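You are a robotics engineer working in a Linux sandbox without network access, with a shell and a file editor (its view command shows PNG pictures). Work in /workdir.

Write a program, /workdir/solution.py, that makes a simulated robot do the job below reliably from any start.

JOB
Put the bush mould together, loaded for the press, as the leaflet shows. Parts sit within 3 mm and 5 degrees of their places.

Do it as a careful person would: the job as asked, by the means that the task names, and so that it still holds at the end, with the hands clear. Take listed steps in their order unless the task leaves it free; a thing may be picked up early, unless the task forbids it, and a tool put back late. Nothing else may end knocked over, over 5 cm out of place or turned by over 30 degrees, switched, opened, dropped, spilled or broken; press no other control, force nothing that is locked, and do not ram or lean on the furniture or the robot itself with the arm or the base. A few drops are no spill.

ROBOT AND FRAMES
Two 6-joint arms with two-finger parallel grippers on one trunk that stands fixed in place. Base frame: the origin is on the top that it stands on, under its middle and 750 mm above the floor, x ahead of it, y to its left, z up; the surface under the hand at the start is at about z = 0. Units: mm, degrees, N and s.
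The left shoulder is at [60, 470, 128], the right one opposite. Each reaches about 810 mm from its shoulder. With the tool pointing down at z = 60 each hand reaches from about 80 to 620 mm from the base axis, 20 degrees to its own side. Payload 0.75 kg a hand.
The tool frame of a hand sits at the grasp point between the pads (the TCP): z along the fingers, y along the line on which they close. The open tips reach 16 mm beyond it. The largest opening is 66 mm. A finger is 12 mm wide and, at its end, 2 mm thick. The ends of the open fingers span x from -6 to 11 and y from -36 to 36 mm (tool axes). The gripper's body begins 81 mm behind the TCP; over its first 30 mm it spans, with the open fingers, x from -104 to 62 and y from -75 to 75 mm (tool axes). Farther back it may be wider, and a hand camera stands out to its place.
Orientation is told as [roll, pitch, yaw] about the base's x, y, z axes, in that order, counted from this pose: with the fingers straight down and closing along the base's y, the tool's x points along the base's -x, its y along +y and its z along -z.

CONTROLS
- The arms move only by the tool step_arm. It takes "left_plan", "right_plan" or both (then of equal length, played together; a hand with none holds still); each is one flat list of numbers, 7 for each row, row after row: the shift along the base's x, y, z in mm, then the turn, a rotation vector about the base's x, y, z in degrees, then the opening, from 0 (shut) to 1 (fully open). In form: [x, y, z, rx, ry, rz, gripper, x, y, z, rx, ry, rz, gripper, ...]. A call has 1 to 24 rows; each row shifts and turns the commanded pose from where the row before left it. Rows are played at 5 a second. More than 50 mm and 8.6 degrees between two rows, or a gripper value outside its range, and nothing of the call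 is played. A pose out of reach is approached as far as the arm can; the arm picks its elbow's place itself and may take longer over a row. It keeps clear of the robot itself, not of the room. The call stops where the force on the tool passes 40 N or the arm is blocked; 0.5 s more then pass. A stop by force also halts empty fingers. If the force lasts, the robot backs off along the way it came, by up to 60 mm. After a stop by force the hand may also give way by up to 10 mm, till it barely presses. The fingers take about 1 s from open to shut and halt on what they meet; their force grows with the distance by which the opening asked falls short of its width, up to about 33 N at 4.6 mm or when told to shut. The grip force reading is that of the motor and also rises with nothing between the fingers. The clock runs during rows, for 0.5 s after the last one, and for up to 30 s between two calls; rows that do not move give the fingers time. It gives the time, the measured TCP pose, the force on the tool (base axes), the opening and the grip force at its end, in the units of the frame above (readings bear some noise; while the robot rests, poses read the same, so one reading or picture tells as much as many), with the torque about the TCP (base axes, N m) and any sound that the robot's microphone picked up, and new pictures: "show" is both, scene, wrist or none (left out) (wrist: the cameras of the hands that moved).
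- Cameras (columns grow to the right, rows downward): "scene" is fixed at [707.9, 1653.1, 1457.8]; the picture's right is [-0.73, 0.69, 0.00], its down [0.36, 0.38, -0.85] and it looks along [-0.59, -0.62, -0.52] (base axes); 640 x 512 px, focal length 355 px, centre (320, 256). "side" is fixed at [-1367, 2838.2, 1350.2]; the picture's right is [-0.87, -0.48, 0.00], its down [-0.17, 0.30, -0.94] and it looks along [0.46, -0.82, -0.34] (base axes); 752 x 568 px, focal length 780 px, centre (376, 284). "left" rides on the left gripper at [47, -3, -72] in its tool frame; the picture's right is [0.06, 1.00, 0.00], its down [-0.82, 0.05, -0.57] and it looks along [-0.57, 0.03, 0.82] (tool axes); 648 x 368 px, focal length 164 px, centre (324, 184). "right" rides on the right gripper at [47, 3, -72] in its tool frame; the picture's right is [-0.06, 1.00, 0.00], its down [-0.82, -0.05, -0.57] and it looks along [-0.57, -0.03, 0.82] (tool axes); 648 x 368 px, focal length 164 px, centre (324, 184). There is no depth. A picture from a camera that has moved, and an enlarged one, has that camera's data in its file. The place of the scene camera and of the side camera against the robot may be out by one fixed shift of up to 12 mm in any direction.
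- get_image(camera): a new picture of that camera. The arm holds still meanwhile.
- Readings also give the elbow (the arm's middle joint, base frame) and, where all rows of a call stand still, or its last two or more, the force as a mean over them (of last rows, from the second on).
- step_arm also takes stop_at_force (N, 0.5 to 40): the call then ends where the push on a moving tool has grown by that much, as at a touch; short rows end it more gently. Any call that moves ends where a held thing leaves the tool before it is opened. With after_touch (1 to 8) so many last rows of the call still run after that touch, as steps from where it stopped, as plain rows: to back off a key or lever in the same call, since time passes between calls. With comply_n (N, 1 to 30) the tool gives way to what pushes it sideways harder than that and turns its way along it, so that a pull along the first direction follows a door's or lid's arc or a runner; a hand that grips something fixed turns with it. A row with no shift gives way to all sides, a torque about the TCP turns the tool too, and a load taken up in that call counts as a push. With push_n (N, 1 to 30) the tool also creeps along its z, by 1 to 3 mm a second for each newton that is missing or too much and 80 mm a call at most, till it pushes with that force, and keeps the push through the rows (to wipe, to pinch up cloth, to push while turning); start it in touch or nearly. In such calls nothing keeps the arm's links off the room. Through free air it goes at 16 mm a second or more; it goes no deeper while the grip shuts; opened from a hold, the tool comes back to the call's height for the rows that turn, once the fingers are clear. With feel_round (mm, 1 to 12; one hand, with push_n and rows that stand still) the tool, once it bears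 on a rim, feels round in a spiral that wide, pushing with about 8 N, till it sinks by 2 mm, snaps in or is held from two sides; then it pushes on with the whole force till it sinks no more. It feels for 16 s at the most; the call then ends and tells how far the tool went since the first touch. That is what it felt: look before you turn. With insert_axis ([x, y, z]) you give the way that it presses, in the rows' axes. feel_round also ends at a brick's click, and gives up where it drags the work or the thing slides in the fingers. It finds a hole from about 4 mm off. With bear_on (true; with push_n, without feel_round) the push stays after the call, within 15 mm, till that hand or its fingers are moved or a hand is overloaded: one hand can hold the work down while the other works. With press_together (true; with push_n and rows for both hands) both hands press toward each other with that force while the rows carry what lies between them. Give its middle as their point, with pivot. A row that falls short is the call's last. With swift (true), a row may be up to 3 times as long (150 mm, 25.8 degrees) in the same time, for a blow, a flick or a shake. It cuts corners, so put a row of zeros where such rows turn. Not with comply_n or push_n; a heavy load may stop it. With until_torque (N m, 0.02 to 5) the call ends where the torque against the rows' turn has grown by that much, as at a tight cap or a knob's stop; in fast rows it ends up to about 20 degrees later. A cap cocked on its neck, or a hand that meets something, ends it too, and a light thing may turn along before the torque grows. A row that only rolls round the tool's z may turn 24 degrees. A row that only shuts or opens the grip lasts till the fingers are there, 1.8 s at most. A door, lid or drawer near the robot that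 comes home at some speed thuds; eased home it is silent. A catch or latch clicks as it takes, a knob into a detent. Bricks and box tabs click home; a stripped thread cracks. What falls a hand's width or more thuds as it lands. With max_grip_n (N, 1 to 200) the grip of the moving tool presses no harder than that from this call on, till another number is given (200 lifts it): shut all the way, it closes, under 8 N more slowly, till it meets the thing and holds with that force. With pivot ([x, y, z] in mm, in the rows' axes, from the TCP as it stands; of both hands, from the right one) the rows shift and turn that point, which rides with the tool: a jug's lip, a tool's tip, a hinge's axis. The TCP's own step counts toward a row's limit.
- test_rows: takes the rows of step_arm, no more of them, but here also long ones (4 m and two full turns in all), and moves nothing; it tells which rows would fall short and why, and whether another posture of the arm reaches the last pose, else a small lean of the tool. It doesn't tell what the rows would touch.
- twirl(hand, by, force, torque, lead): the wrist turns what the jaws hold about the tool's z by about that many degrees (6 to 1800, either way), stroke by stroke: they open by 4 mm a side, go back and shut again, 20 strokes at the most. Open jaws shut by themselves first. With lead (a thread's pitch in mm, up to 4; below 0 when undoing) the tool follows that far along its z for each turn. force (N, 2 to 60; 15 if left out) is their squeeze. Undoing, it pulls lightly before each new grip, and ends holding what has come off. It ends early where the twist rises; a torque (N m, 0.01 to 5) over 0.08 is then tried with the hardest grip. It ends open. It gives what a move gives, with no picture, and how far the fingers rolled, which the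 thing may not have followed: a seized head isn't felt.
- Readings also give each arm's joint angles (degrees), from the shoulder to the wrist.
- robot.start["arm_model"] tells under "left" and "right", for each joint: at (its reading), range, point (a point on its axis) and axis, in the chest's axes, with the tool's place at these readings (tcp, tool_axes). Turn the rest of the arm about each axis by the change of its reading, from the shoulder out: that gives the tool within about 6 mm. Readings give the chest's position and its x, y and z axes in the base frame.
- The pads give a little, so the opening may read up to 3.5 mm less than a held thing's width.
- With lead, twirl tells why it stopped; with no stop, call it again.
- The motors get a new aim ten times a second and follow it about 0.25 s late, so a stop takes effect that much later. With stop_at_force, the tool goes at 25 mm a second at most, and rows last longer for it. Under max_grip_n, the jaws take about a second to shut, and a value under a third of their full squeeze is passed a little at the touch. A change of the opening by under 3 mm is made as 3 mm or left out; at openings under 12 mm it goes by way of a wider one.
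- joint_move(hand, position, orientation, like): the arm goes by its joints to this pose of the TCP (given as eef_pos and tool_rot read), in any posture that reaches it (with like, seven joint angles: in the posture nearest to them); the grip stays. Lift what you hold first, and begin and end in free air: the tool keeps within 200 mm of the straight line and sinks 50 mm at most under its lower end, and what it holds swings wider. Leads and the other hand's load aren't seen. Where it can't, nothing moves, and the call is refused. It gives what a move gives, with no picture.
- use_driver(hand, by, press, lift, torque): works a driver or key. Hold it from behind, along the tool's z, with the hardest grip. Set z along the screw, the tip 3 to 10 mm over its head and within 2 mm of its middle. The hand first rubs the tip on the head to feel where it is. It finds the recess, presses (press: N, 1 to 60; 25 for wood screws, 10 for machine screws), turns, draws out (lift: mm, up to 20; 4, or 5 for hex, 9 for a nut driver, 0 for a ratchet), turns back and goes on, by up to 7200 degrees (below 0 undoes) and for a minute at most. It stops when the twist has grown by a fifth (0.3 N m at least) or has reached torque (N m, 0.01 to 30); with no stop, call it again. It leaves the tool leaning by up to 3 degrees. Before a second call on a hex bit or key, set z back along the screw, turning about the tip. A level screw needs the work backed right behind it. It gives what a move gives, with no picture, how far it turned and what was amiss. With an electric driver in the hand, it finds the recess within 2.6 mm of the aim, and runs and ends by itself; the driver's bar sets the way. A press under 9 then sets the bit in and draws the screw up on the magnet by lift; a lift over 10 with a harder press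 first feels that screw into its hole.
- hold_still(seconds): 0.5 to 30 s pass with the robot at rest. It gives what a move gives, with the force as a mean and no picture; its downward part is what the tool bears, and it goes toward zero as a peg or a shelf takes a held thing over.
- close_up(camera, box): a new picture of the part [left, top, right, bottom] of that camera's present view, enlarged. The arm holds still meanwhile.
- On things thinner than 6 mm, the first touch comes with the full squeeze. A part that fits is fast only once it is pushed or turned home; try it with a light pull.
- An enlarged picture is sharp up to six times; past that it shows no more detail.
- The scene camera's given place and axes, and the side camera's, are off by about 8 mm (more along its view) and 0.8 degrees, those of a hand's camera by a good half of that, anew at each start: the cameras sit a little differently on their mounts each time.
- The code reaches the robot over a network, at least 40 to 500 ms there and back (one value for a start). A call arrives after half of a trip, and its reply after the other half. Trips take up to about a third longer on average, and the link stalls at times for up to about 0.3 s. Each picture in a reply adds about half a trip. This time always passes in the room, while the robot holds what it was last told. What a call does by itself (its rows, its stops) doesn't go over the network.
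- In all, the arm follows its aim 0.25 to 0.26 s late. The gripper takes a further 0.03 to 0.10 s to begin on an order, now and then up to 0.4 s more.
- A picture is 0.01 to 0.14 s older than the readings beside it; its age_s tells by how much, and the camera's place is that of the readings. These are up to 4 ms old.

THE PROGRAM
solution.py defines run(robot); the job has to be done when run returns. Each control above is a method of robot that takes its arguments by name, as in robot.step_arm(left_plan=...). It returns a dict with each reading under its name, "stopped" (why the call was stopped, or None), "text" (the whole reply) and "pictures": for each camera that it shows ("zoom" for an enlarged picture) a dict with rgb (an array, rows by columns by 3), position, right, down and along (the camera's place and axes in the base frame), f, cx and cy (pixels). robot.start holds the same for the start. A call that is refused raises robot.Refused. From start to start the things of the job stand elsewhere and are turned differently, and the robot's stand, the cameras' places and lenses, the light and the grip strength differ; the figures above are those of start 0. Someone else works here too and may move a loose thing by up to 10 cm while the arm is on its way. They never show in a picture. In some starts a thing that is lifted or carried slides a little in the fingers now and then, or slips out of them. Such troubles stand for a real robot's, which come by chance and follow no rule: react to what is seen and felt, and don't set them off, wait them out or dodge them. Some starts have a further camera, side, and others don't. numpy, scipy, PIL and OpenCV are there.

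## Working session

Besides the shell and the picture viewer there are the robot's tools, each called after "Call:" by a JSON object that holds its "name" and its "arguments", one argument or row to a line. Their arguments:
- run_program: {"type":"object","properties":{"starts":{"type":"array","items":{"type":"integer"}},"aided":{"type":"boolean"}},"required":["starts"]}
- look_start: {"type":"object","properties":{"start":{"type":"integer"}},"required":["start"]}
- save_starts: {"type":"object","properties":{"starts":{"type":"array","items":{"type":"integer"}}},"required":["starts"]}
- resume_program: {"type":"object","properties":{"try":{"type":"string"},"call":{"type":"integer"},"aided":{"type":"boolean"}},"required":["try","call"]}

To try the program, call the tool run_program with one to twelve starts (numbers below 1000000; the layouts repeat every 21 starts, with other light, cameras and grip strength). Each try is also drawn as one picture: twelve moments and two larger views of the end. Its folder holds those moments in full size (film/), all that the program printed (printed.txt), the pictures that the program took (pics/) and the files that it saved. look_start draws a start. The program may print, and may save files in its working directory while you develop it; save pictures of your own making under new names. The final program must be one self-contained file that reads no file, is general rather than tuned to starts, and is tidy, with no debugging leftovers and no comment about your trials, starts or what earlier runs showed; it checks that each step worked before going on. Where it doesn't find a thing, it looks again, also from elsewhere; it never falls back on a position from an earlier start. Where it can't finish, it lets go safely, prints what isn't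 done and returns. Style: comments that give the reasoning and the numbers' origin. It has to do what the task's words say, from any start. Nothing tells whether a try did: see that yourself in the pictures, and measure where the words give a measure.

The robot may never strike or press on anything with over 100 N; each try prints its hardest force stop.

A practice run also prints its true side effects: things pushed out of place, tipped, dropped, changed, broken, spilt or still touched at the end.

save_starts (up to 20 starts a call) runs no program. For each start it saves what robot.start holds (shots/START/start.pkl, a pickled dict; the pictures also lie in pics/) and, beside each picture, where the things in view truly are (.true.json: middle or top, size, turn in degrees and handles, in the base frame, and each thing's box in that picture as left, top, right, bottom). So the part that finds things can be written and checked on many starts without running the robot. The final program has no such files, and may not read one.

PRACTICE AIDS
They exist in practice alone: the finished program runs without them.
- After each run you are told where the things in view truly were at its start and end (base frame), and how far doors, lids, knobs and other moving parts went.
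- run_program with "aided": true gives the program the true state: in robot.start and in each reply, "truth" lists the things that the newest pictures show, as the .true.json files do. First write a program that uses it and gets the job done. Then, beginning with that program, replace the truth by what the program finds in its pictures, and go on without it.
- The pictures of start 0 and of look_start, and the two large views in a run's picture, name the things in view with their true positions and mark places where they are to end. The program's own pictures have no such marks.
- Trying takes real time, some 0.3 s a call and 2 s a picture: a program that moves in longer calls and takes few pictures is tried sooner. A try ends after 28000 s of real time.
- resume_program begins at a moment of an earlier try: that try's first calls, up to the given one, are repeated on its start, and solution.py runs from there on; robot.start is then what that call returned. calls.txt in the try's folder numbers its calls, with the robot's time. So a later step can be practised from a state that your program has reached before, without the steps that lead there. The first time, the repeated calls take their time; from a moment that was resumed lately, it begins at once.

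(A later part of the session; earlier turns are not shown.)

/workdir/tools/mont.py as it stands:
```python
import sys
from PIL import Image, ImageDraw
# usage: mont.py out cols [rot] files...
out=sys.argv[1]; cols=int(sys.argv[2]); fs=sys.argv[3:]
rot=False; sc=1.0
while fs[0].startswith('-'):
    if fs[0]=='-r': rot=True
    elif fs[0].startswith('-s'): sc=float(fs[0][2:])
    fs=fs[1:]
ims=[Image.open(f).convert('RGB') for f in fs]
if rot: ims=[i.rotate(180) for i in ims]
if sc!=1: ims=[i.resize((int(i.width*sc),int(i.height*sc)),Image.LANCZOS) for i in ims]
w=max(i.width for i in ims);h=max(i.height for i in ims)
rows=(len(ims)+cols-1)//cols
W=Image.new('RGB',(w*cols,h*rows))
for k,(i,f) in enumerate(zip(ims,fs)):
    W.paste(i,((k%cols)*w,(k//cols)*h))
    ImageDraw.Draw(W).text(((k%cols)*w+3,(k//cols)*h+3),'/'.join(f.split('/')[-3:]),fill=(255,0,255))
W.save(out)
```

```bash
cd /workdir && cat dev/rec.py dev/trace.py dev/tail_job.py dev/tail_resume.py dev/st.py dev/offline.py dev/calls.py dev/t7.py; ls runs
```

```text
# ================================================================ dev only
import pickle, time, traceback, os
np.set_printoptions(precision=2, suppress=True, linewidth=200)
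class Recorder:
    """logs every call; pictures are kept as png bytes"""
    def __init__(s, robot):
        s._r = robot; s.start = robot.start; s.Refused = robot.Refused; s.log = []; s.truth = robot.start.get('truth'); s.tag = ''
        s.f = open('log.pkl', 'wb'); pickle.dump(s.pack(robot.start), s.f)
    def pack(s, r):
        r = dict(r)
        if r.get('pictures'):
            r['pictures'] = {k: dict(v, rgb=cv2.imencode('.png', np.asarray(v['rgb']))[1]) for k, v in r['pictures'].items()}
        return r
    def __getattr__(s, name):
        def call(**kw):
            r = getattr(s._r, name)(**kw)
            s.last = r; s.log.append(name)
            if r.get('truth') is not None: s.truth = r['truth']
            pickle.dump((name, kw, s.pack(r), s.tag), s.f); s.f.flush()
            return r
        return call
# tracing: wraps Job methods, prints what they measured, saves annotated pictures
TR = dict(n=0, dir='ann', t0=time.time(), robot=None, fits=[])
def _say(*a): print('[%4d %4.0fs]' % (len(TR['robot'].log) if hasattr(TR['robot'], 'f') else TR['robot'].i, time.time() - TR['t0']), *a, flush=True)
def _fmt(g): return '%s deg %s mm' % ((g[:3] / DEG).round(1), g[3:].round(1))
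_fit = fit
def fit(shape, T, views, spread, reach=2.0, slop=0.25, others=(), prior=None):
    m = _fit(shape, T, views, spread, reach, slop, others, prior)
    if len(views) == 1: TR['fits'].append((shape, m, views[0], others, reach))
    return m
def _flush(name):
    fits, TR['fits'] = TR['fits'], []
    views = list(dict.fromkeys(f[2] for f in fits)); out = []
    for v in views:
        im = v.rgb.copy()
        for shape in dict.fromkeys(f[0] for f in fits if f[2] is v):
            _, m, _, others, _ = max((f for f in fits if f[0] is shape and f[2] is v), key=lambda f: f[1].merit())
            out.append('%.2f/%d' % (m.merit(), m.count))
            P, uv, n = v.samples(shape, m.T, others)
            if len(P):
                off, st = v.edge_peaks(uv, n, 4); w = (st * np.exp(-.5 * (off / max(1, .25 * v.scale(m.T[:3, 3]))) ** 2)).max(1)
                for p, k in zip(uv, w): cv2.circle(im, (int(round(p[0])), int(round(p[1]))), 1, (0, 255, 0) if k > .4 else (255, 0, 0), -1)
        im = im[::-1, ::-1].copy(); cv2.putText(im, '%03d %s' % (TR['n'], name), (4, 16), 0, .5, (255, 0, 255), 1, cv2.LINE_AA)
        os.makedirs(TR['dir'], exist_ok=True); cv2.imwrite('%s/%03d_%s.jpg' % (TR['dir'], TR['n'], name.replace(' ', '_')), im[..., ::-1], [1, 92]); TR['n'] += 1
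    return '#%d merits %s' % (TR['n'] - 1, ' '.join(out))
def _wrap(cls, name, after=None, before=None):
    f = getattr(cls, name)
    def g(self, *a, **k):
        ctx = before(self, *a) if before else None
        try: r = f(self, *a, **k)
        except Trouble as e:
            _say('  !', name, e, _flush(name + ' FAIL') if TR['fits'] else ''); raise
        if after: after(self, r, ctx, *a)
        return r
    setattr(cls, name, g)
def _cal(s, r, c): TR['fits'] = []; _say('calibrated', s.base[:2, 3].round(1), round(yaw_of(s.base) / DEG, 1), [(a.errors / np.r_[[DEG]*9, 1, 1, 1, [DEG]*3, 1, 1, 1]).round(1).tolist() for a in s.arms])
_wrap(Bench, 'calibrate', _cal)
def _id(s, r, c, *a): TR['fits'] = []; _say('stock: missing', [k.name for k in r], s.base[:2, 3].round(1), [(b.kind.name, b.T[:3, 3].round().astype(int).tolist()) + (('lying',) if tilt_of(b.T) > .5 else ()) for b in s.scenery + s.loose])
_wrap(Bench, 'identify', _id)
_wrap(Job, 'plan', lambda s, p, c, pl: _say('PLAN', pl.kind.name, pl.T[0, 3], p.arm.name, 'from', p.body.T[:2, 3].round(), 'ease %.1f/%.1f lean %d' % (p.ease, p.then.ease, round(p.lean / DEG)), '' if hasattr(p.then, 'seat') else 'RELAY'))
_wrap(Job, 'look_at', lambda s, r, c, arm, b: _say('  look', _fmt(gap(b.T, c)), _flush('look ' + b.kind.name)), lambda s, arm, b: b.T)
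_wrap(Job, 'pick', lambda s, r, c, p: _say('  picked: opening %.1f' % p.arm.opening, 'off', _fmt(gap(p.arm.held.T, grasp(p.body, p.yaw, p.lean)[1].T))))
_wrap(Job, 'look_in_hand', lambda s, r, c, arm, *a: _say('  in hand', _fmt(gap(arm.held.T, c))), lambda s, arm, *a: arm.held.T)
_wrap(Job, 'aim', lambda s, r, c, arm, pl: _say('  aim: base', _fmt(gap(r[1], s.base)), _flush('aim ' + pl.kind.name), (arm.q / DEG).round()))
_wrap(Arm, 'approach', lambda s, r, c, T, *a: None)
_wrap(Arm, 'step', lambda s, r, c, T, P, *a: _say('    step off %.2f z %.1f' % (s.off_line(T, P), s.tool()[2, 3]), _fmt(gap(s.tool(), T)), 'F', s.force, a[1:] or ''))
_wrap(Arm, 'slide', lambda s, r, c, T, *a: _say('    slide z %.1f' % s.tool()[2, 3], _fmt(gap(s.tool(), T)), 'F', s.force, a[2:]) if len(a) > 2 else None)
_wrap(Job, 'lower', lambda s, r, c, arm, T: _say('  lower:', r, _fmt(gap(arm.tool(), T)), 'F', arm.force))
def _meas(s, m, c, arm, pl):
    ms = [f[1] for f in TR['fits'] if f[0] is pl.kind.shape]
    _say('  SITS', pl.kind.name, _fmt(gap(m.T, pl.body.T)), 'home %.2f raised %.2f' % (ms[0].merit(), best(ms[1:]).merit()))
    TR['fits'] = [f for f in TR['fits'] if f[0] is not pl.kind.shape] + [(pl.kind.shape, Match(TR['base'] @ m.T, m.score, m.count)) + f[2:] for f in TR['fits'] if f[1] is m]
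    _say('      ', _flush('verify ' + pl.kind.name))
_wrap(Job, 'measure', _meas)
_wrap(Job, 'verify')
_wrap(Job, 'look_at_mould', lambda s, r, *a: TR.update(base=r))
_wrap(Job, 'enter', lambda s, r, c, arm, T, *a: _say('  enter:', r))
_wrap(Job, 'stand', lambda s, r, c, *a: _say('  stood', _flush('stand')))
_wrap(Bench, 'travel')

KINDS = {k.name: k for k in list(globals().values()) if isinstance(k, Kind)}
def _pack(b): return None if b is None else (b.kind.name, b.T)
def _unpack(b): return None if b is None else Body(KINDS[b[0]], b[1])
def dump_state(s):
    arms = [{k: _pack(v) if k == 'held' else v for k, v in a.__dict__.items() if k != 'robot'} for a in s.arms]
    return dict(arms=arms, base=s.base, floor=s.floor, surveys=s.surveys, stock_known=s.stock_known, left=len(s.to_do), placed=s.to_do[0].body is not None,
                active=s.active and s.active.name, **{k: [_pack(b) for b in getattr(s, k)] for k in ('own', 'mould', 'scenery', 'loose')})
def load_state(robot, d):
    s = Job.__new__(Job); s.robot = robot; s.arms = []
    for a in d['arms']:
        arm = Arm.__new__(Arm); arm.__dict__.update(a, robot=robot, held=_unpack(a['held'])); s.arms.append(arm)
    for k in ('base', 'floor', 'surveys', 'stock_known'): setattr(s, k, d[k])
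    for k in ('own', 'mould', 'scenery', 'loose'): setattr(s, k, [_unpack(b) for b in d[k]])
    s.to_do = leaflet_places()[-d['left']:]; s.active = next((a for a in s.arms if a.name == d['active']), None)
    if d['placed']: s.to_do[0].body = s.mould[-1]
    return s
def _save(s, pl):
    if hasattr(TR['robot'], 'f'):
        os.makedirs('states', exist_ok=True); pickle.dump(dump_state(s), open('states/%04d.pkl' % len(TR['robot'].log), 'wb'))
_wrap(Job, 'fill', None, _save)
_run = run
def run(robot):
    robot = TR['robot'] = Recorder(robot); TR['t0'] = time.time()
    try: _run(robot)
    except Exception: traceback.print_exc(); print(traceback.format_exc())
    _say('end')
def run(robot):
    robot = TR['robot'] = Recorder(robot); TR['t0'] = time.time()
    import base64
    state = pickle.loads(base64.b64decode(STATE))
    job = load_state(robot, state)
    Job.__new__ = lambda cls, *a: job
    Job.__init__ = lambda s, r: None
    Job.calibrate = lambda s: None
    try: _run(robot)
    except Exception: traceback.print_exc(); print(traceback.format_exc())
    _say('end')
# offline access to a run's saved states and views
from offline import *
exec(open('/workdir/dev/trace.py').read()[open('/workdir/dev/trace.py').read().index('KINDS = '):].split('def _save')[0])
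def job_at(run,call): return load_state(None,pickle.load(open('/workdir/runs/%s/states/%04d.pkl'%(run,call),'rb')))
def calls_of(run): return sorted(int(f[-8:-4]) for f in glob.glob('/workdir/runs/%s/states/*.pkl'%run))
_logs={}
def views_between(run,job,a,b):
    if run not in _logs: _logs[run]=load(run,False)[1]
    arms={x.name:x for x in job.arms};V=[]
    for i,(n,kw,r,tag) in enumerate(_logs[run][:b]):
        if 'left_eef_pos' in r:
            for x in job.arms:
                if x.name+'_plan' in kw or kw.get('hand')==x.name: x.read(r)
        elif n in('close_up','get_image') and i+1>=a:
            v=View(arms[kw['camera']],list(unpack(dict(r))['pictures'].values())[0]);v.call=i+1;v.truth=r.get('truth');V.append(v)
    return V
# load the sources as one module for offline work
import glob,pickle,sys,time,os
_src=''.join(open(f).read() for f in sorted(glob.glob('/workdir/src/[0-8]*.py')))
exec(compile(_src,'/workdir/dev/_all.py','exec'))
open('/workdir/dev/_all.py','w').write(_src)
np.set_printoptions(precision=2,suppress=True,linewidth=200)
class FakeRobot:
    def __init__(s,start): s.start=start
def tile(ims,cols):
    ims=list(ims)
    while len(ims)%cols: ims.append(np.zeros_like(ims[0]))
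    return np.vstack([np.hstack(ims[i:i+cols]) for i in range(0,len(ims),cols)])
def show(ims,cols=3,name='/tmp/v.png'): cv2.imwrite(name,tile(ims,cols)[...,::-1])
def draw(view,shape,T,others=(),im=None,col=None):
    im=view.rgb.copy() if im is None else im
    P,uv,n=view.samples(shape,T,others)
    if len(P)==0: return im
    off,st=view.edge_peaks(uv,n,3);w=(st*np.exp(-.5*off**2)).max(1)
    for p,k in zip(uv,w):
        if 0<=p[0]<647 and 0<=p[1]<367: cv2.circle(im,(int(round(p[0])),int(round(p[1]))),1,col or ((0,255,0) if k>.4 else (255,0,0)),-1)
    return im
def label(im,t): cv2.putText(im,t,(4,16),0,.5,(255,0,255),1,cv2.LINE_AA);return im
def unpack(r):
    if r.get('pictures'):
        r['pictures']={k:dict(v,rgb=cv2.imdecode(v['rgb'],1)) for k,v in r['pictures'].items()}
    return r
def load(run,pics=True):
    f=open(glob.glob(f'/workdir/runs/{run}*/log.pkl')[0] if '/' not in run else run,'rb');start=unpack(pickle.load(f));log=[]
    while True:
        try: n,kw,r,tag=pickle.load(f)
        except Exception: break
        log.append((n,kw,unpack(r) if pics else r,tag))
    return start,log
class Replay:
    class Refused(Exception): pass
    def __init__(s,run): s.start,s.log=load(run);s.i=0
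    def __getattr__(s,name):
        def call(**kw):
            n,k,r,tag=s.log[s.i]
            if n!=name: raise RuntimeError(f'replay diverged at {s.i}: {name} vs {n}')
            s.i+=1;s.last=r;return r
        return call
def views_of(run,errors=None):
    """all views of a log: list of (index, tag, view); arms calibrated from the untagged pictures"""
    start,log=load(run);rb=FakeRobot(start);arms={n:Arm(rb,n) for n in('left','right')};V=[]
    for i,(n,kw,r,tag) in enumerate(log):
        if 'left_eef_pos' in r:
            for a in arms.values():
                if a.name+'_plan' in kw or kw.get('hand')==a.name: a.read(r)
        elif n in('close_up','get_image'):
            v=View(arms[kw['camera']],list(r['pictures'].values())[0]);v.truth=r.get('truth');V.append((i,tag,v))
    cache=f'/workdir/dev/cal_{run}.pkl'
    if not os.path.exists(cache):
        B=None;S=[];F=[]
        for i,tag,v in V:
            if tag: break
            v.update()
            if v.f<170: 
                m=best(fit(BASE.shape,T,[v],ROUGH,6) for T in candidates(BASE.shape,BASE.rest,np.pi,[v],*BENCH,4));guess=m.T
                if B is None and m.merit()>.55: B=flat(*m.T[:2,3],12,yaw_of(m.T))
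                continue
            if v.free.mean()<.75 and abs(v.centre[0]-324)<30 and v.centre[1]>100 and v.centre[1]<270:
                sh=fingertips_shape(v.opening)
                m=best(fit(sh,v.tool@pose(p=d),[v],np.r_[[0.5*DEG]*3,5,5,5],3,.2,None,v.tool) for d in itertools.product((-4,0,4),(-4,0,4),(-4,4)))
                if m.score>.72: F.append(sighting(v,m));continue
            m=best(fit(BASE.shape,T,[v],ROUGH,k) for T in candidates(BASE.shape,BASE.rest,np.pi,[v],B[:2,3]-30,B[:2,3]+30,2)+[B] for k in(2,5))
            if m.merit()>.6:
                m.T=m.T if m.T[:3,0]@B[:3,0]>0 else m.T@flat(0,0,0,np.pi)
                S.append(sighting(v,m));B=calibrate(list(arms.values()),S,F,B)
        B=calibrate(list(arms.values()),S,F,B);print(run,len(S),len(F))
        pickle.dump((B,[a.errors for a in arms.values()]),open(cache,'wb'))
    B,E=pickle.load(open(cache,'rb'))
    for a,e in zip(arms.values(),E): a.set_errors(e)
    for _,_,v in V: v.update()
    return start,log,arms,B,V
from offline import *
start,log=load(sys.argv[1],False);a,b=int(sys.argv[2]),int(sys.argv[3]);last={}
for i,(n,kw,r,tag) in enumerate(log[:b]):
    h='left' if 'left_plan' in kw or kw.get('hand')=='left' else 'right'
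    if n in('step_arm','joint_move'):
        p=np.array(r[h+'_eef_pos']);q=np.array(r[h+'_joint angles'])[JOINTS]
        if i>=a:
            rows=np.reshape(kw.get(h+'_plan',[0]*7),(-1,7))
            print(i+1,h[0],'rows',len(rows),'cmd',rows[:,:3].sum(0).round(1),'went',(p-last[h][0]).round(1),'dq',(q-last[h][1]).round(1),'F',r[h+'_contact_force'],'open',r[h+'_opening'],r['stopped'] or '')
        last[h]=p,q
    elif i>=a: print(i+1,n)
# planning check on the truth layouts
from offline import *
import json
K={k.name:k for k in(BASE,GUIDE_PIN,CORE_PIN,TUBE,SHELL,CAVITY_PLATE,POT_PLATE,PLUNGER_PLATE,CHARGE)}
def job_of(s):
    start=pickle.load(open(f'/workdir/shots/{s}/start.pkl','rb'));j=Job(FakeRobot(start));th={}
    for f in glob.glob(f'/workdir/shots/{s}/pics/*.true.json'):
        for t in json.load(open(f))['things']: th[(t['name'],tuple(t['centre']))]=t
    for t in th.values():
        if t['name'] not in K: continue
        T=flat(*t['centre'],t['yaw']*DEG)
        if t['name']=='mould base': j.base=level(facing(T,flat(0,0,0,-np.pi/2)))
        else: j.loose.append(Body(K[t['name']],T))
    g=[b for b in j.loose if b.kind is GUIDE_PIN]
    if len(g)==2:
        m=(g[0].T[:2,3]+g[1].T[:2,3])/2;d=g[0].T[:2,3]-g[1].T[:2,3];j.scenery.append(Body(BLOCK,flat(*m,10,np.arctan2(d[1],d[0]))))
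    j.floor=32
    return j
if __name__=='__main__':
  for s in sys.argv[1:]:
    j=job_of(int(s));out=[];t00=time.time()
    if j.base is None: print(s,'no base');continue
    for pl in j.to_do:
        if not any(b.kind is pl.kind for b in j.loose): j.mould.append(Body(pl.kind,pl.T));continue
        for _ in range(3):
            try: p=j.plan(pl)
            except Trouble as e:
                out.append('!! %s %s'%(pl.kind.name,[b.T[:2,3].round().tolist()+[round(yaw_of(b.T)/DEG)] for b in j.loose if b.kind is pl.kind]));j.mould.append(Body(pl.kind,pl.T));break
            j.loose.remove(p.body);direct=hasattr(p.then,'seat')
            if not direct or p.ease<16: out.append('%s %s %.0f/%.0f lean %d %s %s'%(pl.kind.name,p.arm.name[0],p.ease,p.then.ease,round(p.lean/DEG),p.body.T[:2,3].round(),'' if direct else 'RELAY'))
            if direct: j.mould.append(Body(pl.kind,p.then.seat));break
            j.loose.append(Body(pl.kind,p.then.T))
    print(s,'%.0fs'%(time.time()-t00),j.base[:2,3],' | '.join(out),flush=True)
002_start0
003_start0
004_start0
005_start1
005_start3
006_start1
006_start3
007_start0
007_start2
008_start0
008_start2
009_start0
009_start2
010_start12
010_start3
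010_start5
010_start7
011_start0
012_start0
012_start5
013_start0
013_start3
014_start0
014_start3
015_start0
015_start12
015_start5
015_start7
016_start0
```

```bash
cd /workdir && cut -c1-220 runs/015_start12/printed.txt | grep -v "^\[.*\]     s" | sed -n 1,140p
```

```text
[  41  101s] calibrated [291.6  21. ] -90.2 [[0.8, 0.4, -0.5, -1.9, -0.6, -1.2, 0.3, -0.1, 0.2, 3.3, -3.6, -2.3, -0.1, 0.1, -0.1, -1.0, 1.1, -0.3], [-1.1, -0.0, -0.0, 3.1, 0.2, 3.4, -0.5, 0.3, 0.1, 1.5, 5.3, 0.7, 0.1, -0
[  66  161s] stock: missing [] [291.7  21.2] [('pin block', [448, 26, 11]), ('leaflet', [513, 29, 1]), ('leaflet', [500, 732, 0]), ('cavity plate', [237, -229, 13]), ('pot plate', [326, -262, 10]), ('plunger plate', [420
[  66  162s] PLAN guide pin 86.0 left from [451. 129.] ease 19.6/18.9 lean 10 
[  68  177s]   look [-0.1 -0.1 -0.1] deg [ 0.1 -0.  -1.3] mm #0 merits 0.75/103
[  75  184s]   picked: opening 15.0 off [ 1.2 -0.2  0.1] deg [-0.3 -0.7 -2.5] mm
[  77  191s]   in hand [-0.5  0.1  0.1] deg [-0.   0.5  0. ] mm
[  77  191s]   aim: base [-0.  -0.1 -0. ] deg [-0.9  0.2 -0.2] mm #1 merits 0.66/105 0.78/114 0.76/114 [66. 44. 42.  2. 85. -8.]
[  83  199s]   enter: True
[  84  200s]   lower: True [-0.3 -0.3  0.4] deg [-0.2 -0.6  0.8] mm F [ 0.  -1.6  1.8]
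[  89  207s]   SITS guide pin [ 0.2 -0.1  0. ] deg [ 0.3 -0.  -0.2] mm home 0.68 raised 0.70
[  89  207s]        #2 merits 0.70/86 0.70/86 0.68/94
[  89  208s] PLAN guide pin -86.0 right from [445. -79.] ease 19.0/18.8 lean 20 
[  92  214s]   look [-0.  0.  0.] deg [ 0.2  0.1 -0.9] mm #3 merits 0.72/103
[ 100  223s]   picked: opening 15.0 off [ 0.9  0.3 -0.2] deg [-0.7 -0.5  0. ] mm
[ 102  229s]   in hand [-0.6  0.2  0.2] deg [-0.3  0.2 -0.1] mm
[ 102  229s]   aim: base [0.  0.  0.1] deg [-0.3 -0.8  0.2] mm #4 merits 0.67/101 0.83/117 0.83/117 [ 68.  45.  41.   1.  73. -12.]
[ 108  238s]   enter: True
[ 110  241s]   lower: True [ 0.6 -0.4 -0.4] deg [-0.1 -0.7  0.1] mm F [ 1.5  6.3 -0.5]
[ 115  249s]   SITS guide pin [-0.   0.2  0. ] deg [-0.3 -0.1 -0.2] mm home 0.67 raised 0.68
[ 115  249s]        #5 merits 0.71/90 0.71/90 0.67/94
[ 115  251s] PLAN core pin 47.0 left from [ 52. 184.] ease 20.7/21.1 lean 10 
[ 118  258s]   look [ 0.3 -0.  -0. ] deg [ 0.1 -0.6 -1.1] mm #6 merits 0.73/153
[ 124  265s]   picked: opening 10.7 off [-0.1  0.3 -0. ] deg [-0.2  0.  -0.3] mm
[ 127  274s]   in hand [ 0.3 -0.  -0. ] deg [-0.3 -0.  -0.8] mm
[ 127  274s]   aim: base [ 0.1 -0.3  0.1] deg [-0.5 -0.3  0.3] mm #7 merits 0.62/104 0.77/81 0.75/79 [ 62.  36.  66.   7.  70. -27.]
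[ 133  283s]   enter: True
[ 134  285s]   lower: True [ 0.2 -0.6 -0. ] deg [-0.8  0.1  1.1] mm F [-0.2 -0.5  3. ]
[ 139  293s]   SITS core pin [-0.3 -0.4  0. ] deg [0.1 0.1 0.4] mm home 0.70 raised 0.72
[ 139  293s]        #8 merits 0.64/54 0.64/54 0.70/103
[ 139  294s] PLAN core pin 0.0 right from [  69. -155.] ease 20.7/20.2 lean 0 
[ 142  302s]   look [-0.2  0.1 -0.1] deg [-0.7  0.7 -0.6] mm #9 merits 0.66/153
[ 149  309s]   picked: opening 10.5 off [-0.4 -0.4  0.1] deg [-1.   0.1 -1.4] mm
[ 152  318s]   in hand [-0.3  0.1 -0. ] deg [-0.3 -0.   0.1] mm
[ 152  318s]   aim: base [ 0.2 -0.1  0.1] deg [-0.2  0.1  0.3] mm #10 merits 0.59/96 0.72/205 0.73/93 [66. 43. 52. -4. 85.  2.]
[ 161  332s]   enter: True
[ 162  334s]   lower: True [-0.2 -0.3  0. ] deg [0.2 0.9 0.3] mm F [-0.1 -0.4  3. ]
[ 167  341s]   SITS core pin [-0.4  0.3 -0. ] deg [0.1 0.2 0.4] mm home 0.71 raised 0.72
[ 167  341s]        #11 merits 0.61/54 0.61/54 0.71/103
[ 167  342s] PLAN core pin -47.0 right from [ 505. -219.] ease 19.7/19.5 lean 10 
[ 169  347s]   look [-0.2  0.  -0. ] deg [-0.2  0.2 -0.4] mm #12 merits 0.74/154
[ 176  355s]   picked: opening 10.7 off [-0.2 -0.2 -0.3] deg [1.2 0.  0.2] mm
[ 179  364s]   in hand [ 0.3  0.  -0.1] deg [ 0.1 -0.1 -0.9] mm
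[ 179  364s]   aim: base [-0.1  0.1 -0. ] deg [-0.2 -0.3  0.1] mm #13 merits 0.64/111 0.77/120 0.75/69 [ 67.  46.  47.   1.  78. -28.]
[ 183  370s]   enter: True
[ 186  375s]   lower: True [ 0.3  0.3 -0. ] deg [ 0.3 -0.3  0.1] mm F [-3.6 -7.6  5.2]
[ 191  382s]   SITS core pin [-0.   0.2  0. ] deg [-0.2 -0.1 -0.2] mm home 0.69 raised 0.70
[ 191  382s]        #14 merits 0.68/60 0.68/60 0.69/100
[ 191  383s] PLAN inner tube 47.0 left from [210. 224.] ease 19.9/18.6 lean 0 
[ 194  389s]   look [ 0.  -0.2 -0. ] deg [ 0.1 -0.5 -0.3] mm #15 merits 0.72/275
[ 200  395s]   picked: opening 17.6 off [ 0.  -0.3  0.5] deg [ 0.4 -0.  -1.8] mm
[ 203  408s]   in hand [ 0.1 -0.1  0. ] deg [-0.2  0.   0.5] mm
[ 203  408s]   aim: base [-0.2  0.   0. ] deg [-0.9  0.1 -0.4] mm #16 merits 0.64/233 0.74/251 0.72/66 [ 64.  42.  53.   2.  86. 156.]
[ 213  424s]   enter: True
[ 217  433s]   lower: True [ 0.2 -0.4 -0.2] deg [ 0.5 -0.5 -0.1] mm F [-3.6  6.6  7.6]
[ 223  444s]   SITS inner tube [ 0.3 -0.1  0. ] deg [ 0.4  0.2 -0.2] mm home 0.74 raised 0.78
[ 223  444s]        #17 merits 0.76/113 0.66/61 0.74/253
[ 223  444s] PLAN inner tube 0.0 left from [150. 131.] ease 21.3/21.2 lean 0 
[ 225  448s]   look [-0.2 -0.3 -0.1] deg [-0.  -0.6 -0.9] mm #18 merits 0.68/274
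[ 232  456s]   picked: opening 17.6 off [ 0.  -0.4  0.3] deg [-1.  -0.  -1.5] mm
[ 234  463s]   in hand [ 0.2 -0.1  0. ] deg [0.3 0.  0.7] mm
[ 234  463s]   aim: base [0.2 0.1 0.1] deg [-0.4 -0.2  0.5] mm #19 merits 0.62/232 0.67/254 0.76/96 [62. 33. 68.  2. 80.  4.]
[ 246  483s]   enter: True
[ 249  490s]   lower: True [ 0.4 -0.6 -0. ] deg [ 0.3 -1.1  1.2] mm F [ 1.2 -2.7  2.7]
[ 254  498s]   SITS inner tube [-0.1  0.2 -0. ] deg [0.2 0.3 0.1] mm home 0.74 raised 0.74
[ 254  498s]        #20 merits 0.74/99 0.64/56 0.74/254
[ 254  499s] PLAN inner tube -47.0 left from [381.  31.] ease 20.1/20.1 lean 0 
[ 256  503s]   ! look_at the inner tube isn't where it was #21 merits 0.04/273
[ 256  503s]   ! pick the inner tube isn't where it was 
[ 256  503s]   ! fill the inner tube isn't where it was 
Trying again: the inner tube isn't where it was.
[ 281  551s] stock: missing [] [291.7  21.1] [('pin block', [448, 25, 10]), ('leaflet', [513, 30, 1]), ('cavity plate', [237, -229, 12]), ('pot plate', [326, -263, 10]), ('plunger plate', [420, -240, 11]), ('rubber charg
[ 281  552s] PLAN inner tube -47.0 right from [399. -33.] ease 19.5/19.3 lean 10 
[ 283  569s]   look [ 0.1 -0.1  0.1] deg [ 0.6 -0.  -1.1] mm #22 merits 0.77/267
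[ 290  578s]   picked: opening 17.8 off [-0.2  0.   0. ] deg [-0.9  0.  -1.1] mm
[ 293  587s]   in hand [ 0.2 -0.1 -0. ] deg [-0.2 -0.1 -0.5] mm
[ 293  587s]   aim: base [-0.3  0.2  0.3] deg [-0.2 -0.1  0.2] mm #23 merits 0.65/219 0.74/337 0.73/65 [ 67.  45.  47.   1.  78. -28.]
[ 300  599s]   enter: True
[ 304  610s]   lower: True [-0.3  0.5 -0.3] deg [ 0.8  1.5 -0. ] mm F [4.6 9.7 1.1]
[ 309  618s]   SITS inner tube [0.3 0.1 0. ] deg [-0.5  0.4 -0.3] mm home 0.74 raised 0.78
[ 309  618s]        #24 merits 0.74/192 0.66/55 0.74/254
[ 309  618s] PLAN cavity plate 0.0 right from [ 237. -229.] ease 19.4/18.8 lean 0 
[ 311  622s]   look [ 0.2 -0.1 -0.1] deg [0.3 1.1 0.1] mm #25 merits 0.80/344
[ 318  630s]   picked: opening 55.6 off [-0.  -0.   0.1] deg [-0.2  0.  -1.9] mm
[ 320  637s]   in hand [-0.2  0.3  0. ] deg [-0.  -0.  -0.3] mm
[ 320  637s]   aim: base [-1.  -2.  -0.6] deg [-0.6  0.2 -0.5] mm #26 merits 0.81/325 0.72/123 [ 74.  35.  54.  -3.  91. -20.]
[ 327  651s]   enter: True
[ 331  664s]   lower: False [ 0.8 -1.1  0.1] deg [-2.7  1.9 62.4] mm F [-1.8 -3.6 11.6]
[ 336  678s]   ! look_at_mould the mould isn't where it was #27 merits 0.25/173
[ 336  678s]   ! measure the mould isn't where it was 
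[ 336  678s]   ! verify the mould isn't where it was 
[ 336  678s]   ! fill the mould isn't where it was 
Trying again: the mould isn't where it was.
[ 361  745s] stock: missing [] [ 322.8 -244.5] [('pin block', [448, 25, 11]), ('leaflet', [512, 29, 1]), ('pot plate', [360, -465, 10]), ('plunger plate', [424, -242, 11]), ('rubber charge', [514, 329, 5]), ('rubber char
[ 364  763s]   SITS cavity plate [-1.8  0.2 -0. ] deg [-0.4 -0.7 -0. ] mm home 0.77 raised 0.77
[ 364  763s]        #28 merits 0.68/743 0.77/359
[ 364  765s] PLAN outer shell 47.0 right from [140.  13.] ease 21.2/21.1 lean 0 
[ 366  770s]   look [ 0.1 -0.  -0.8] deg [-0.1  0.  -1.2] mm #29 merits 0.63/333
[ 372  777s]   picked: opening 34.6 off [ 0.  -0.3  0.3] deg [-0.7 -0.   0.3] mm
[ 375  785s]   in hand [ 0.1 -0.3 -0. ] deg [ 0.1 -0.1  0.4] mm
[ 375  785s]   aim: base [ 0.1 -0.2  0. ] deg [0.5 1.5 0.2] mm #30 merits 0.53/314 0.63/275 0.72/99 [ 39.  -3. 120.  -4.  63. -32.]
[ 380  799s]   enter: True
[ 383  818s]   lower: True [-0.4  0.3  0.1] deg [-0.8 -0.8 -0.2] mm F [ 2.7 -0.1  4.5]
[ 388  839s]   SITS outer shell [-0.2 -0.1 -0. ] deg [-0.  -0.3 -0.2] mm home 0.54 raised 0.57
[ 388  839s]        #31 merits 0.78/776 0.77/256 0.54/165
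[ 388  841s] PLAN outer shell 0.0 left from [249. 332.] ease 21.2/21.3 lean 0 RELAY
[ 391  846s]   look [ 0.  -0.2  0.4] deg [ 0.4 -0.4 -1.1] mm #32 merits 0.73/334
[ 397  853s]   picked: opening 34.0 off [ 0.   0.2 -0.2] deg [ 0.1 -0.  -0.5] mm
[ 400  862s]   in hand [-0.  -0.3  0. ] deg [-0.3  0.1  0.3] mm
[ 407  873s]   stood #33 merits 0.57/309
[ 407  874s] PLAN outer shell 0.0 right from [179.   1.] ease 21.2/21.2 lean 0 
[ 410  882s]   look [0.1 0.  1.5] deg [0.1 1.4 0.2] mm #34 merits 0.64/333
[ 416  889s]   picked: opening 34.0 off [ 0.2 -0.1  0.1] deg [-0.8 -0.  -1.1] mm
[ 418  897s]   in hand [ 0.1 -0.2 -0. ] deg [-0.3 -0.1  0.3] mm
[ 418  897s]   aim: base [ 0.1 -0.8  0.2] deg [1.2 0.8 0.1] mm #35 merits 0.57/306 0.57/769 0.76/152 [ 42.   3. 112.  -3.  64.   2.]
[ 424  915s]   enter: True
[ 427  926s]   lower: True [-0.2  0.2  0.2] deg [-0.9 -0.3 -0.9] mm F [2.1 1.4 1.9]
[ 432  938s]   SITS outer shell [-0.  -0.4 -0. ] deg [ 0.4  0.  -0.1] mm home 0.59 raised 0.60
[ 432  938s]        #36 merits 0.74/1067 0.76/251 0.59/217
[ 432  939s] PLAN outer shell -47.0 left from [352. 195.] ease 21.2/21.2 lean 0 RELAY
[ 435  945s]   look [-0.  -0.   0.3] deg [-0.1 -0.6 -1.3] mm #37 merits 0.71/333
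[ 443  953s]   picked: opening 34.6 off [-0.1  0.   0.1] deg [ 0.5  0.  -0.3] mm
[ 445  960s]   in hand [ 0.  -0.2  0. ] deg [-0.4  0.1  0.4] mm
[ 452  969s]   stood #38 merits 0.57/320
[ 452  969s] PLAN outer shell -47.0 right from [180.  -1.] ease 21.2/21.1 lean 0 
[ 455  977s]   look [ 0.1 -0.   1. ] deg [0.1 1.7 0.2] mm #39 merits 0.63/332
[ 461  983s]   picked: opening 34.4 off [ 0.1  0.  -0.3] deg [ 0.8 -0.   0.4] mm
[ 464  991s]   in hand [ 0.1 -0.2 -0. ] deg [-0.2 -0.1  0.3] mm
[ 464  992s]   aim: base [ 0.2 -1.2  0.1] deg [ 0.7  1.1 -0.7] mm #40 merits 0.54/314 0.63/485 0.72/113 [ 45.  12. 101.  -3.  67. -25.]
[ 472 1016s]   enter: True
[ 473 1022s]   lower: True [-0.4 -0.2 -0.3] deg [-0.2  0.5 -0.6] mm F [1.2 0.  2.7]
[ 478 1045s]   SITS outer shell [-0.1 -0.6 -0. ] deg [ 0.1 -0.1  0.1] mm home 0.65 raised 0.64
[ 478 1045s]        #41 merits 0.75/857 0.78/221 0.65/224
[ 478 1045s] PLAN pot plate 0.0 right from [ 360. -465.] ease 21.1/21.1 lean 0 
[ 480 1049s]   look [-0.5 -0.4  0.1] deg [ 1.  -0.4 -0.5] mm #42 merits 0.82/337
[ 486 1056s]   picked: opening 55.8 off [-0.1  0.2 -0.2] deg [-0.2  0.  -1. ] mm
[ 489 1067s]   in hand [0.1 0.3 0.1] deg [-0.3 -0.2 -0.6] mm
[ 489 1068s]   aim: base [ 0.4  0.1 -0. ] deg [0.  0.9 1.2] mm #43 merits 0.79/329 0.65/664 [ 55.  -4. 113.  -3.  71. -15.]
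[ 496 1080s]   enter: True
[ 503 1117s]   lower: True [ 0.1 -0.6 -0. ] deg [-0.7 -0.5 -0.6] mm F [ 1.4  1.3 -0.6]
[ 508 1130s]   SITS pot plate [-2.8 -0.   0.2] deg [-0.1 -0.3 -0.2] mm home 0.78 raised 0.78
```

View /workdir/start0/pics/000_scene.png

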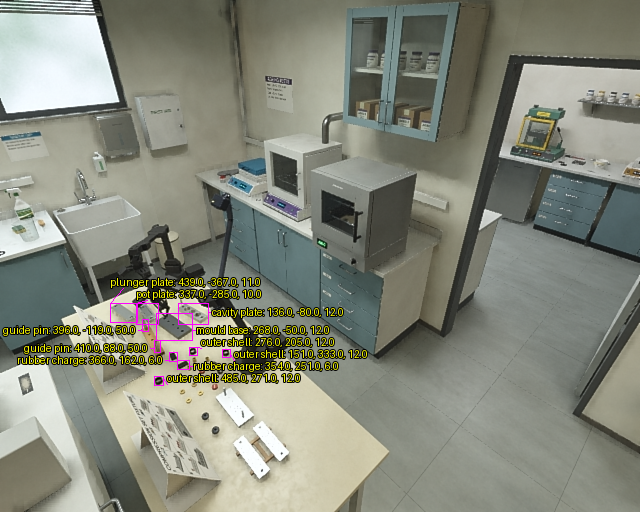

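```bash
cd /workdir && grep -n -A32 "PLAN cavity plate" runs/015_start12/printed.txt | cut -c1-200 | head -50; for s in 0 5 7; do echo == $s; grep -A24 -E "PLAN (cavity|pot) plate" runs/015_start$s/printed.txt | cut -c1-200 | grep -v PLAN.outer | head -60; done
```

```text
183:[ 309  618s] PLAN cavity plate 0.0 right from [ 237. -229.] ease 19.4/18.8 lean 0 
184-[ 311  622s]   look [ 0.2 -0.1 -0.1] deg [0.3 1.1 0.1] mm #25 merits 0.80/344
185-[ 313  624s]     step off 0.42 z 47.2 [-0.  -0.   0.1] deg [-0.4 -0.2  0.5] mm F [1.1 0.6 2.9] 
186-[ 314  625s]     step off 0.33 z 43.8 [ 0.  -0.1  0.2] deg [0.  0.3 0.1] mm F [-0.9  0.2  2. ] 
187-[ 316  627s]     step off 1.75 z 19.8 [-0.5  0.1 -0.4] deg [-0.7 -1.4 -1.3] mm F [0.5 0.4 3. ] 
188-[ 317  628s]     step off 0.20 z 19.5 [-0.  -0.1  0.1] deg [-0.2 -0.1 -1.7] mm F [0.7 1.5 0.8] 
189-[ 318  630s]   picked: opening 55.6 off [-0.  -0.   0.1] deg [-0.2  0.  -1.9] mm
190-[ 320  637s]   in hand [-0.2  0.3  0. ] deg [-0.  -0.  -0.3] mm
191-[ 320  637s]   aim: base [-1.  -2.  -0.6] deg [-0.6  0.2 -0.5] mm #26 merits 0.81/325 0.72/123 [ 74.  35.  54.  -3.  91. -20.]
192-[ 323  643s]     step off 1.23 z 119.2 [-0.1 -0.6  0.2] deg [0.3 0.9 1.1] mm F [ 4.7 12.8 -4.1] 
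193-[ 324  644s]     step off 0.72 z 112.6 [-0.2 -0.4  0.1] deg [-0.4 -0.5 -2.6] mm F [ 6.2 15.7 -3.7] 
194-[ 325  646s]     step off 0.36 z 111.9 [-0.  -0.5  0.1] deg [-0.4 -0.2  1.9] mm F [ 5.8 13.3 -4. ] (0,)
195-[ 326  648s]     step off 0.64 z 110.0 [-0.  -0.5  0.1] deg [-0.4 -0.6  0.6] mm F [ 2.7  7.3 -5. ] (np.int64(4),)
196-[ 327  651s]     step off 1.18 z 108.5 [-0.1 -0.5  0.1] deg [-0.5 -1.   1. ] mm F [ 5.1 11.1 -2.4] (np.int64(4),)
197-[ 327  651s]   enter: True
198-[ 328  654s]     slide z 105.2 [ 0.5 -0.5  0.1] deg [0.3 0.8 6.7] mm F [ 3.2 10.4  8.1] (0,)
199-[ 329  657s]     slide z 104.8 [ 0.9 -0.7  0.2] deg [0.2 1.5 9.6] mm F [3.5 8.6 9.2] (0,)
200-[ 330  661s]     slide z 104.7 [ 1.1 -0.6  0.2] deg [0.4 1.6 9.8] mm F [-1.1 -3.4  8.5] (4,)
201-[ 331  664s]     slide z 104.6 [ 1.  -0.6  0.1] deg [0.3 1.7 9.9] mm F [-1.8 -3.6 11.6] (8,)
202-[ 331  664s]   lower: False [ 0.8 -1.1  0.1] deg [-2.7  1.9 62.4] mm F [-1.8 -3.6 11.6]
203-[ 336  678s]   ! look_at_mould the mould isn't where it was #27 merits 0.25/173
204-[ 336  678s]   ! measure the mould isn't where it was 
205-[ 336  678s]   ! verify the mould isn't where it was 
206-[ 336  678s]   ! fill the mould isn't where it was 
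207-Trying again: the mould isn't where it was.
208-[ 361  745s] stock: missing [] [ 322.8 -244.5] [('pin block', [448, 25, 11]), ('leaflet', [512, 29, 1]), ('pot plate', [360, -465, 10]), ('plunger plate', [424, -242, 11]), ('rubber charge', [514,
209-[ 364  763s]   SITS cavity plate [-1.8  0.2 -0. ] deg [-0.4 -0.7 -0. ] mm home 0.77 raised 0.77
210-[ 364  763s]        #28 merits 0.68/743 0.77/359
211-[ 364  765s] PLAN outer shell 47.0 right from [140.  13.] ease 21.2/21.1 lean 0 
212-[ 366  770s]   look [ 0.1 -0.  -0.8] deg [-0.1  0.  -1.2] mm #29 merits 0.63/333
213-[ 368  773s]     step off 1.11 z 46.4 [ 0.2  0.  -0.3] deg [ 0.1 -1.2  0. ] mm F [0.7 0.1 2.3] 
214-[ 369  774s]     step off 0.28 z 43.1 [0.4 0.  0. ] deg [ 0.3  0.  -0.2] mm F [0.  0.5 2.6] 
215-[ 371  776s]     step off 0.03 z 31.3 [-0.2 -0.1  0. ] deg [-0.   0.   1.1] mm F [1.4 1.8 3.5] 
== 0
[ 312  596s] PLAN cavity plate 0.0 right from [132. -78.] ease 21.1/21.1 lean 0 
[ 316  604s]   look [ 0.2 -0.1 -0.1] deg [ 0.   0.3 -1.3] mm #25 merits 0.80/344
[ 318  607s]     step off 2.58 z 44.5 [-0.1  0.2  0.4] deg [-2.5  0.6 -1.1] mm F [-0.9  1.   2.2] 
[ 319  608s]     step off 1.84 z 42.5 [ 0.1  0.1 -0.2] deg [ 1.9 -0.  -0.1] mm F [-0.1  0.9  2.7] 
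[ 320  609s]     step off 1.69 z 41.7 [-0.2  1.   0.3] deg [-0.3 -1.5 -0.9] mm F [-1.  -2.2  1.2] 
[ 321  610s]     step off 0.79 z 41.4 [ 0.1  0.7 -0.4] deg [ 0.9 -0.3 -1.2] mm F [0.1 1.1 2.8] 
[ 323  612s]     step off 1.45 z 21.1 [ 0.1 -0.  -0.1] deg [1.4 0.5 1.1] mm F [-0.4 -0.7  2.1] 
[ 324  613s]     step off 0.83 z 19.5 [ 0.1 -0.3  0.3] deg [-0.4  0.8 -0.4] mm F [0.7 2.4 2.5] 
[ 325  615s]   picked: opening 55.7 off [-0.3 -0.   0.3] deg [ 0.8  0.  -0.5] mm
[ 327  620s]   in hand [-0.1  0.3 -0.1] deg [-0.2 -0.1 -0.6] mm
[ 327  621s]   aim: base [0.3 0.2 0.5] deg [-0.8 -0.4  1.1] mm #26 merits 0.82/319 0.68/658 [ 76.  15.  87.  -4.  74. -25.]
[ 330  626s]     step off 0.59 z 120.7 [0.1 0.1 0.2] deg [ 0.2  0.1 -0.2] mm F [ 0.7  0.3 -1.8] 
[ 331  627s]     step off 0.63 z 116.9 [-0.2  0.2 -0. ] deg [ 0.1 -0.6 -1. ] mm F [ 1.3  0.6 -2.3] 
[ 332  628s]     step off 0.99 z 112.4 [ 0.   0.1 -0. ] deg [ 0.7  0.7 -0.5] mm F [ 0.5  1.6 -3.1] (0,)
[ 333  630s]     step off 0.63 z 109.1 [-0.   0.1 -0.1] deg [ 0.5 -0.2 -0.8] mm F [ 1.3  1.7 -3. ] (np.int64(0),)
[ 333  630s]   enter: True
[ 334  633s]     slide z 99.5 [ 0.1 -0.  -0.1] deg [-0.7 -1.5  0.4] mm F [ 0.  -0.2 -2. ] (0,)
[ 335  636s]     slide z 89.6 [ 0.1 -0.1 -0.2] deg [-0.2 -0.3  0. ] mm F [-0.5  0.6 -1.7] (0,)
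[ 336  638s]     slide z 79.4 [ 0.1 -0.1 -0.2] deg [ 0.1 -0.2 -0.2] mm F [-1.1 -1.1 -3.6] (0,)
[ 337  641s]     slide z 70.5 [ 0.1 -0.1  0. ] deg [0.4 0.2 1.1] mm F [-0.3  0.4 -2.7] (0,)
[ 338  644s]     slide z 60.6 [-0. -0.  0.] deg [0.7 0.7 0.1] mm F [ 0.8  1.1 -2.1] (0,)
[ 339  646s]     slide z 50.9 [ 0.1 -0.  -0.2] deg [-0.1  0.8  0.3] mm F [ 0.9  0.9 -2.5] (0,)
[ 340  649s]     slide z 45.3 [ 0.1 -0.1 -0.1] deg [0.3 1.1 0.4] mm F [ 0.1  2.2 -1.8] (0,)
[ 340  649s]   lower: True [ 0.1 -0.  -0.2] deg [1.  0.4 0.4] mm F [ 0.1  2.2 -1.8]
[ 345  658s]   SITS cavity plate [-1.6 -0.1  0.2] deg [ 0.1  0.1 -0.5] mm home 0.77 raised 0.77
--
[ 427  871s] PLAN pot plate 0.0 right from [ 331. -285.] ease 19.3/21.1 lean 0 
[ 430  877s]   look [ 0.6 -0.3 -0.2] deg [ 1.1  0.4 -0.6] mm #37 merits 0.85/335
[ 432  880s]     step off 0.36 z 42.6 [ 0.2  0.  -0.1] deg [-0.4 -0.  -0.1] mm F [1.4 1.  2.9] 
[ 433  881s]     step off 0.17 z 39.3 [ 0.2 -0.  -0.1] deg [-0.1  0.1 -0.4] mm F [0.8 0.8 3.1] 
[ 435  883s]     step off 1.08 z 18.8 [ 0.   0.3 -0.1] deg [1.  0.5 0.3] mm F [0.5 0.8 2.1] 
[ 436  884s]     step off 3.02 z 16.5 [-0.7  0.4 -0.1] deg [-2.  -1.9 -2. ] mm F [2.1 1.2 0.9] 
[ 437  884s]     step off 1.26 z 15.9 [ 0.  -0.4  0.3] deg [ 1.   0.6 -2.7] mm F [1.5 0.  7. ] 
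[ 438  885s]     step off 0.99 z 15.9 [-0.  -0.4 -0.1] deg [ 0.8  0.5 -2.6] mm F [ 1.8 -0.3  2.8] 
[ 439  887s]   picked: opening 55.9 off [-0.2 -0.1 -0.1] deg [ 0.3  0.  -2.5] mm
[ 442  897s]   in hand [-0.   0.3  0.1] deg [ 0.2 -0.1 -0.6] mm
[ 442  897s]   aim: base [-0.4  0.6 -0.2] deg [-1.  -0.9  1.9] mm #38 merits 0.83/311 0.66/1083 [ 76.  15.  87.  -5.  75. -25.]
[ 445  904s]     step off 0.89 z 115.5 [-0.   0.2 -0. ] deg [-0.6 -0.5 -2.2] mm F [ 0.6  2.8 -1.4] 
[ 446  905s]     step off 0.68 z 115.1 [ 0.  -0.3 -0.1] deg [0.4 0.1 0.4] mm F [ 0.7  0.5 -0.7] 
[ 447  907s]     step off 0.49 z 111.6 [ 0.  -0.3 -0.1] deg [ 0.1 -0.4  1.9] mm F [-0.6  0.8 -0.8] (0,)
[ 448  912s]     step off 1.34 z 104.7 [-0.3  0.1  0.1] deg [-0.8 -0.7 -4.4] mm F [-1.2 -1.7 -3.1] (np.int64(4),)
[ 448  912s]   enter: True
[ 449  920s]     slide z 97.3 [0. 0. 0.] deg [0.1 0.3 2.6] mm F [-0.1  0.6 -0.8] (0,)
[ 450  927s]     slide z 89.5 [0.1 0.  0.1] deg [0.1 0.5 2.2] mm F [ 0.5  1.3 -0.4] (0,)
[ 451  934s]     slide z 82.2 [0.1 0.  0. ] deg [0.3 0.3 2.7] mm F [ 1.1  1.4 -0.7] (0,)
[ 452  941s]     slide z 74.4 [ 0. -0.  0.] deg [0.6 0.3 2.2] mm F [ 0.7  0.5 -0.6] (0,)
[ 453  947s]     slide z 68.8 [ 0.1 -0.   0. ] deg [0.5 0.2 2.7] mm F [ 0.7  2.1 -1.2] (0,)
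[ 454  952s]     slide z 68.5 [ 0.1 -0.1  0. ] deg [0.6 0.2 2.3] mm F [-0.1  1.4 -1.8] (0,)
[ 455  960s]     slide z 64.7 [-0.1 -0.1  0. ] deg [ 0.5 -0.1 -1.4] mm F [ 0.6 -2.5 -0.3] (4,)
[ 455  960s]   lower: True [-0.5  0.   0.2] deg [ 0.2 -0.4 -1.4] mm F [ 0.6 -2.5 -0.3]
[ 460  976s]   SITS pot plate [-1.3  0.1  0.1] deg [ 0.1 -0.2  0.1] mm home 0.81 raised 0.80
== 5
== 7
```

```bash
cd /workdir && ls runs/015_start12/ann | tr '\n' ' '; python3 tools/mont.py /tmp/v.png 2 runs/015_start12/ann/026* runs/015_start12/ann/027* runs/015_start12/ann/043* runs/015_start12/ann/044*
```

```text
000_look_guide_pin.jpg 001_aim_guide_pin.jpg 002_verify_guide_pin.jpg 003_look_guide_pin.jpg 004_aim_guide_pin.jpg 005_verify_guide_pin.jpg 006_look_core_pin.jpg 007_aim_core_pin.jpg 008_verify_core_pin.jpg 009_look_core_pin.jpg 010_aim_core_pin.jpg 011_verify_core_pin.jpg 012_look_core_pin.jpg 013_aim_core_pin.jpg 014_verify_core_pin.jpg 015_look_inner_tube.jpg 016_aim_inner_tube.jpg 017_verify_inner_tube.jpg 018_look_inner_tube.jpg 019_aim_inner_tube.jpg 020_verify_inner_tube.jpg 021_look_at_FAIL.jpg 022_look_inner_tube.jpg 023_aim_inner_tube.jpg 024_verify_inner_tube.jpg 025_look_cavity_plate.jpg 026_aim_cavity_plate.jpg 027_look_at_mould_FAIL.jpg 028_verify_cavity_plate.jpg 029_look_outer_shell.jpg 030_aim_outer_shell.jpg 031_verify_outer_shell.jpg 032_look_outer_shell.jpg 033_stand.jpg 034_look_outer_shell.jpg 035_aim_outer_shell.jpg 036_verify_outer_shell.jpg 037_look_outer_shell.jpg 038_stand.jpg 039_look_outer_shell.jpg 040_aim_outer_shell.jpg 041_verify_outer_shell.jpg 042_look_pot_plate.jpg 043_aim_pot_plate.jpg 044_verify_pot_plate.jpg 045_look_rubber_charge.jpg 046_stand.jpg 047_look_rubber_charge.jpg 048_stand.jpg 049_look_rubber_charge.jpg 050_stand.jpg 051_look_rubber_charge.jpg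 052_stand.jpg 053_look_rubber_charge.jpg 054_stand.jpg 055_look_rubber_charge.jpg 056_stand.jpg 057_look_rubber_charge.jpg 058_stand.jpg 059_look_rubber_charge.jpg 060_stand.jpg 061_look_rubber_charge.jpg 062_aim_rubber_charge.jpg 063_verify_rubber_charge.jpg 064_verify_rubber_charge.jpg 065_look_rubber_charge.jpg 066_stand.jpg 067_look_rubber_charge.jpg 068_stand.jpg 069_look_rubber_charge.jpg 070_stand.jpg 071_look_rubber_charge.jpg 072_stand.jpg 073_look_rubber_charge.jpg 074_stand.jpg 075_look_rubber_charge.jpg 076_stand.jpg 077_look_rubber_charge.jpg 078_stand.jpg 079_look_rubber_charge.jpg 080_stand.jpg 081_look_rubber_charge.jpg 082_aim_rubber_charge.jpg 083_verify_rubber_charge.jpg 084_verify_rubber_charge.jpg 
```

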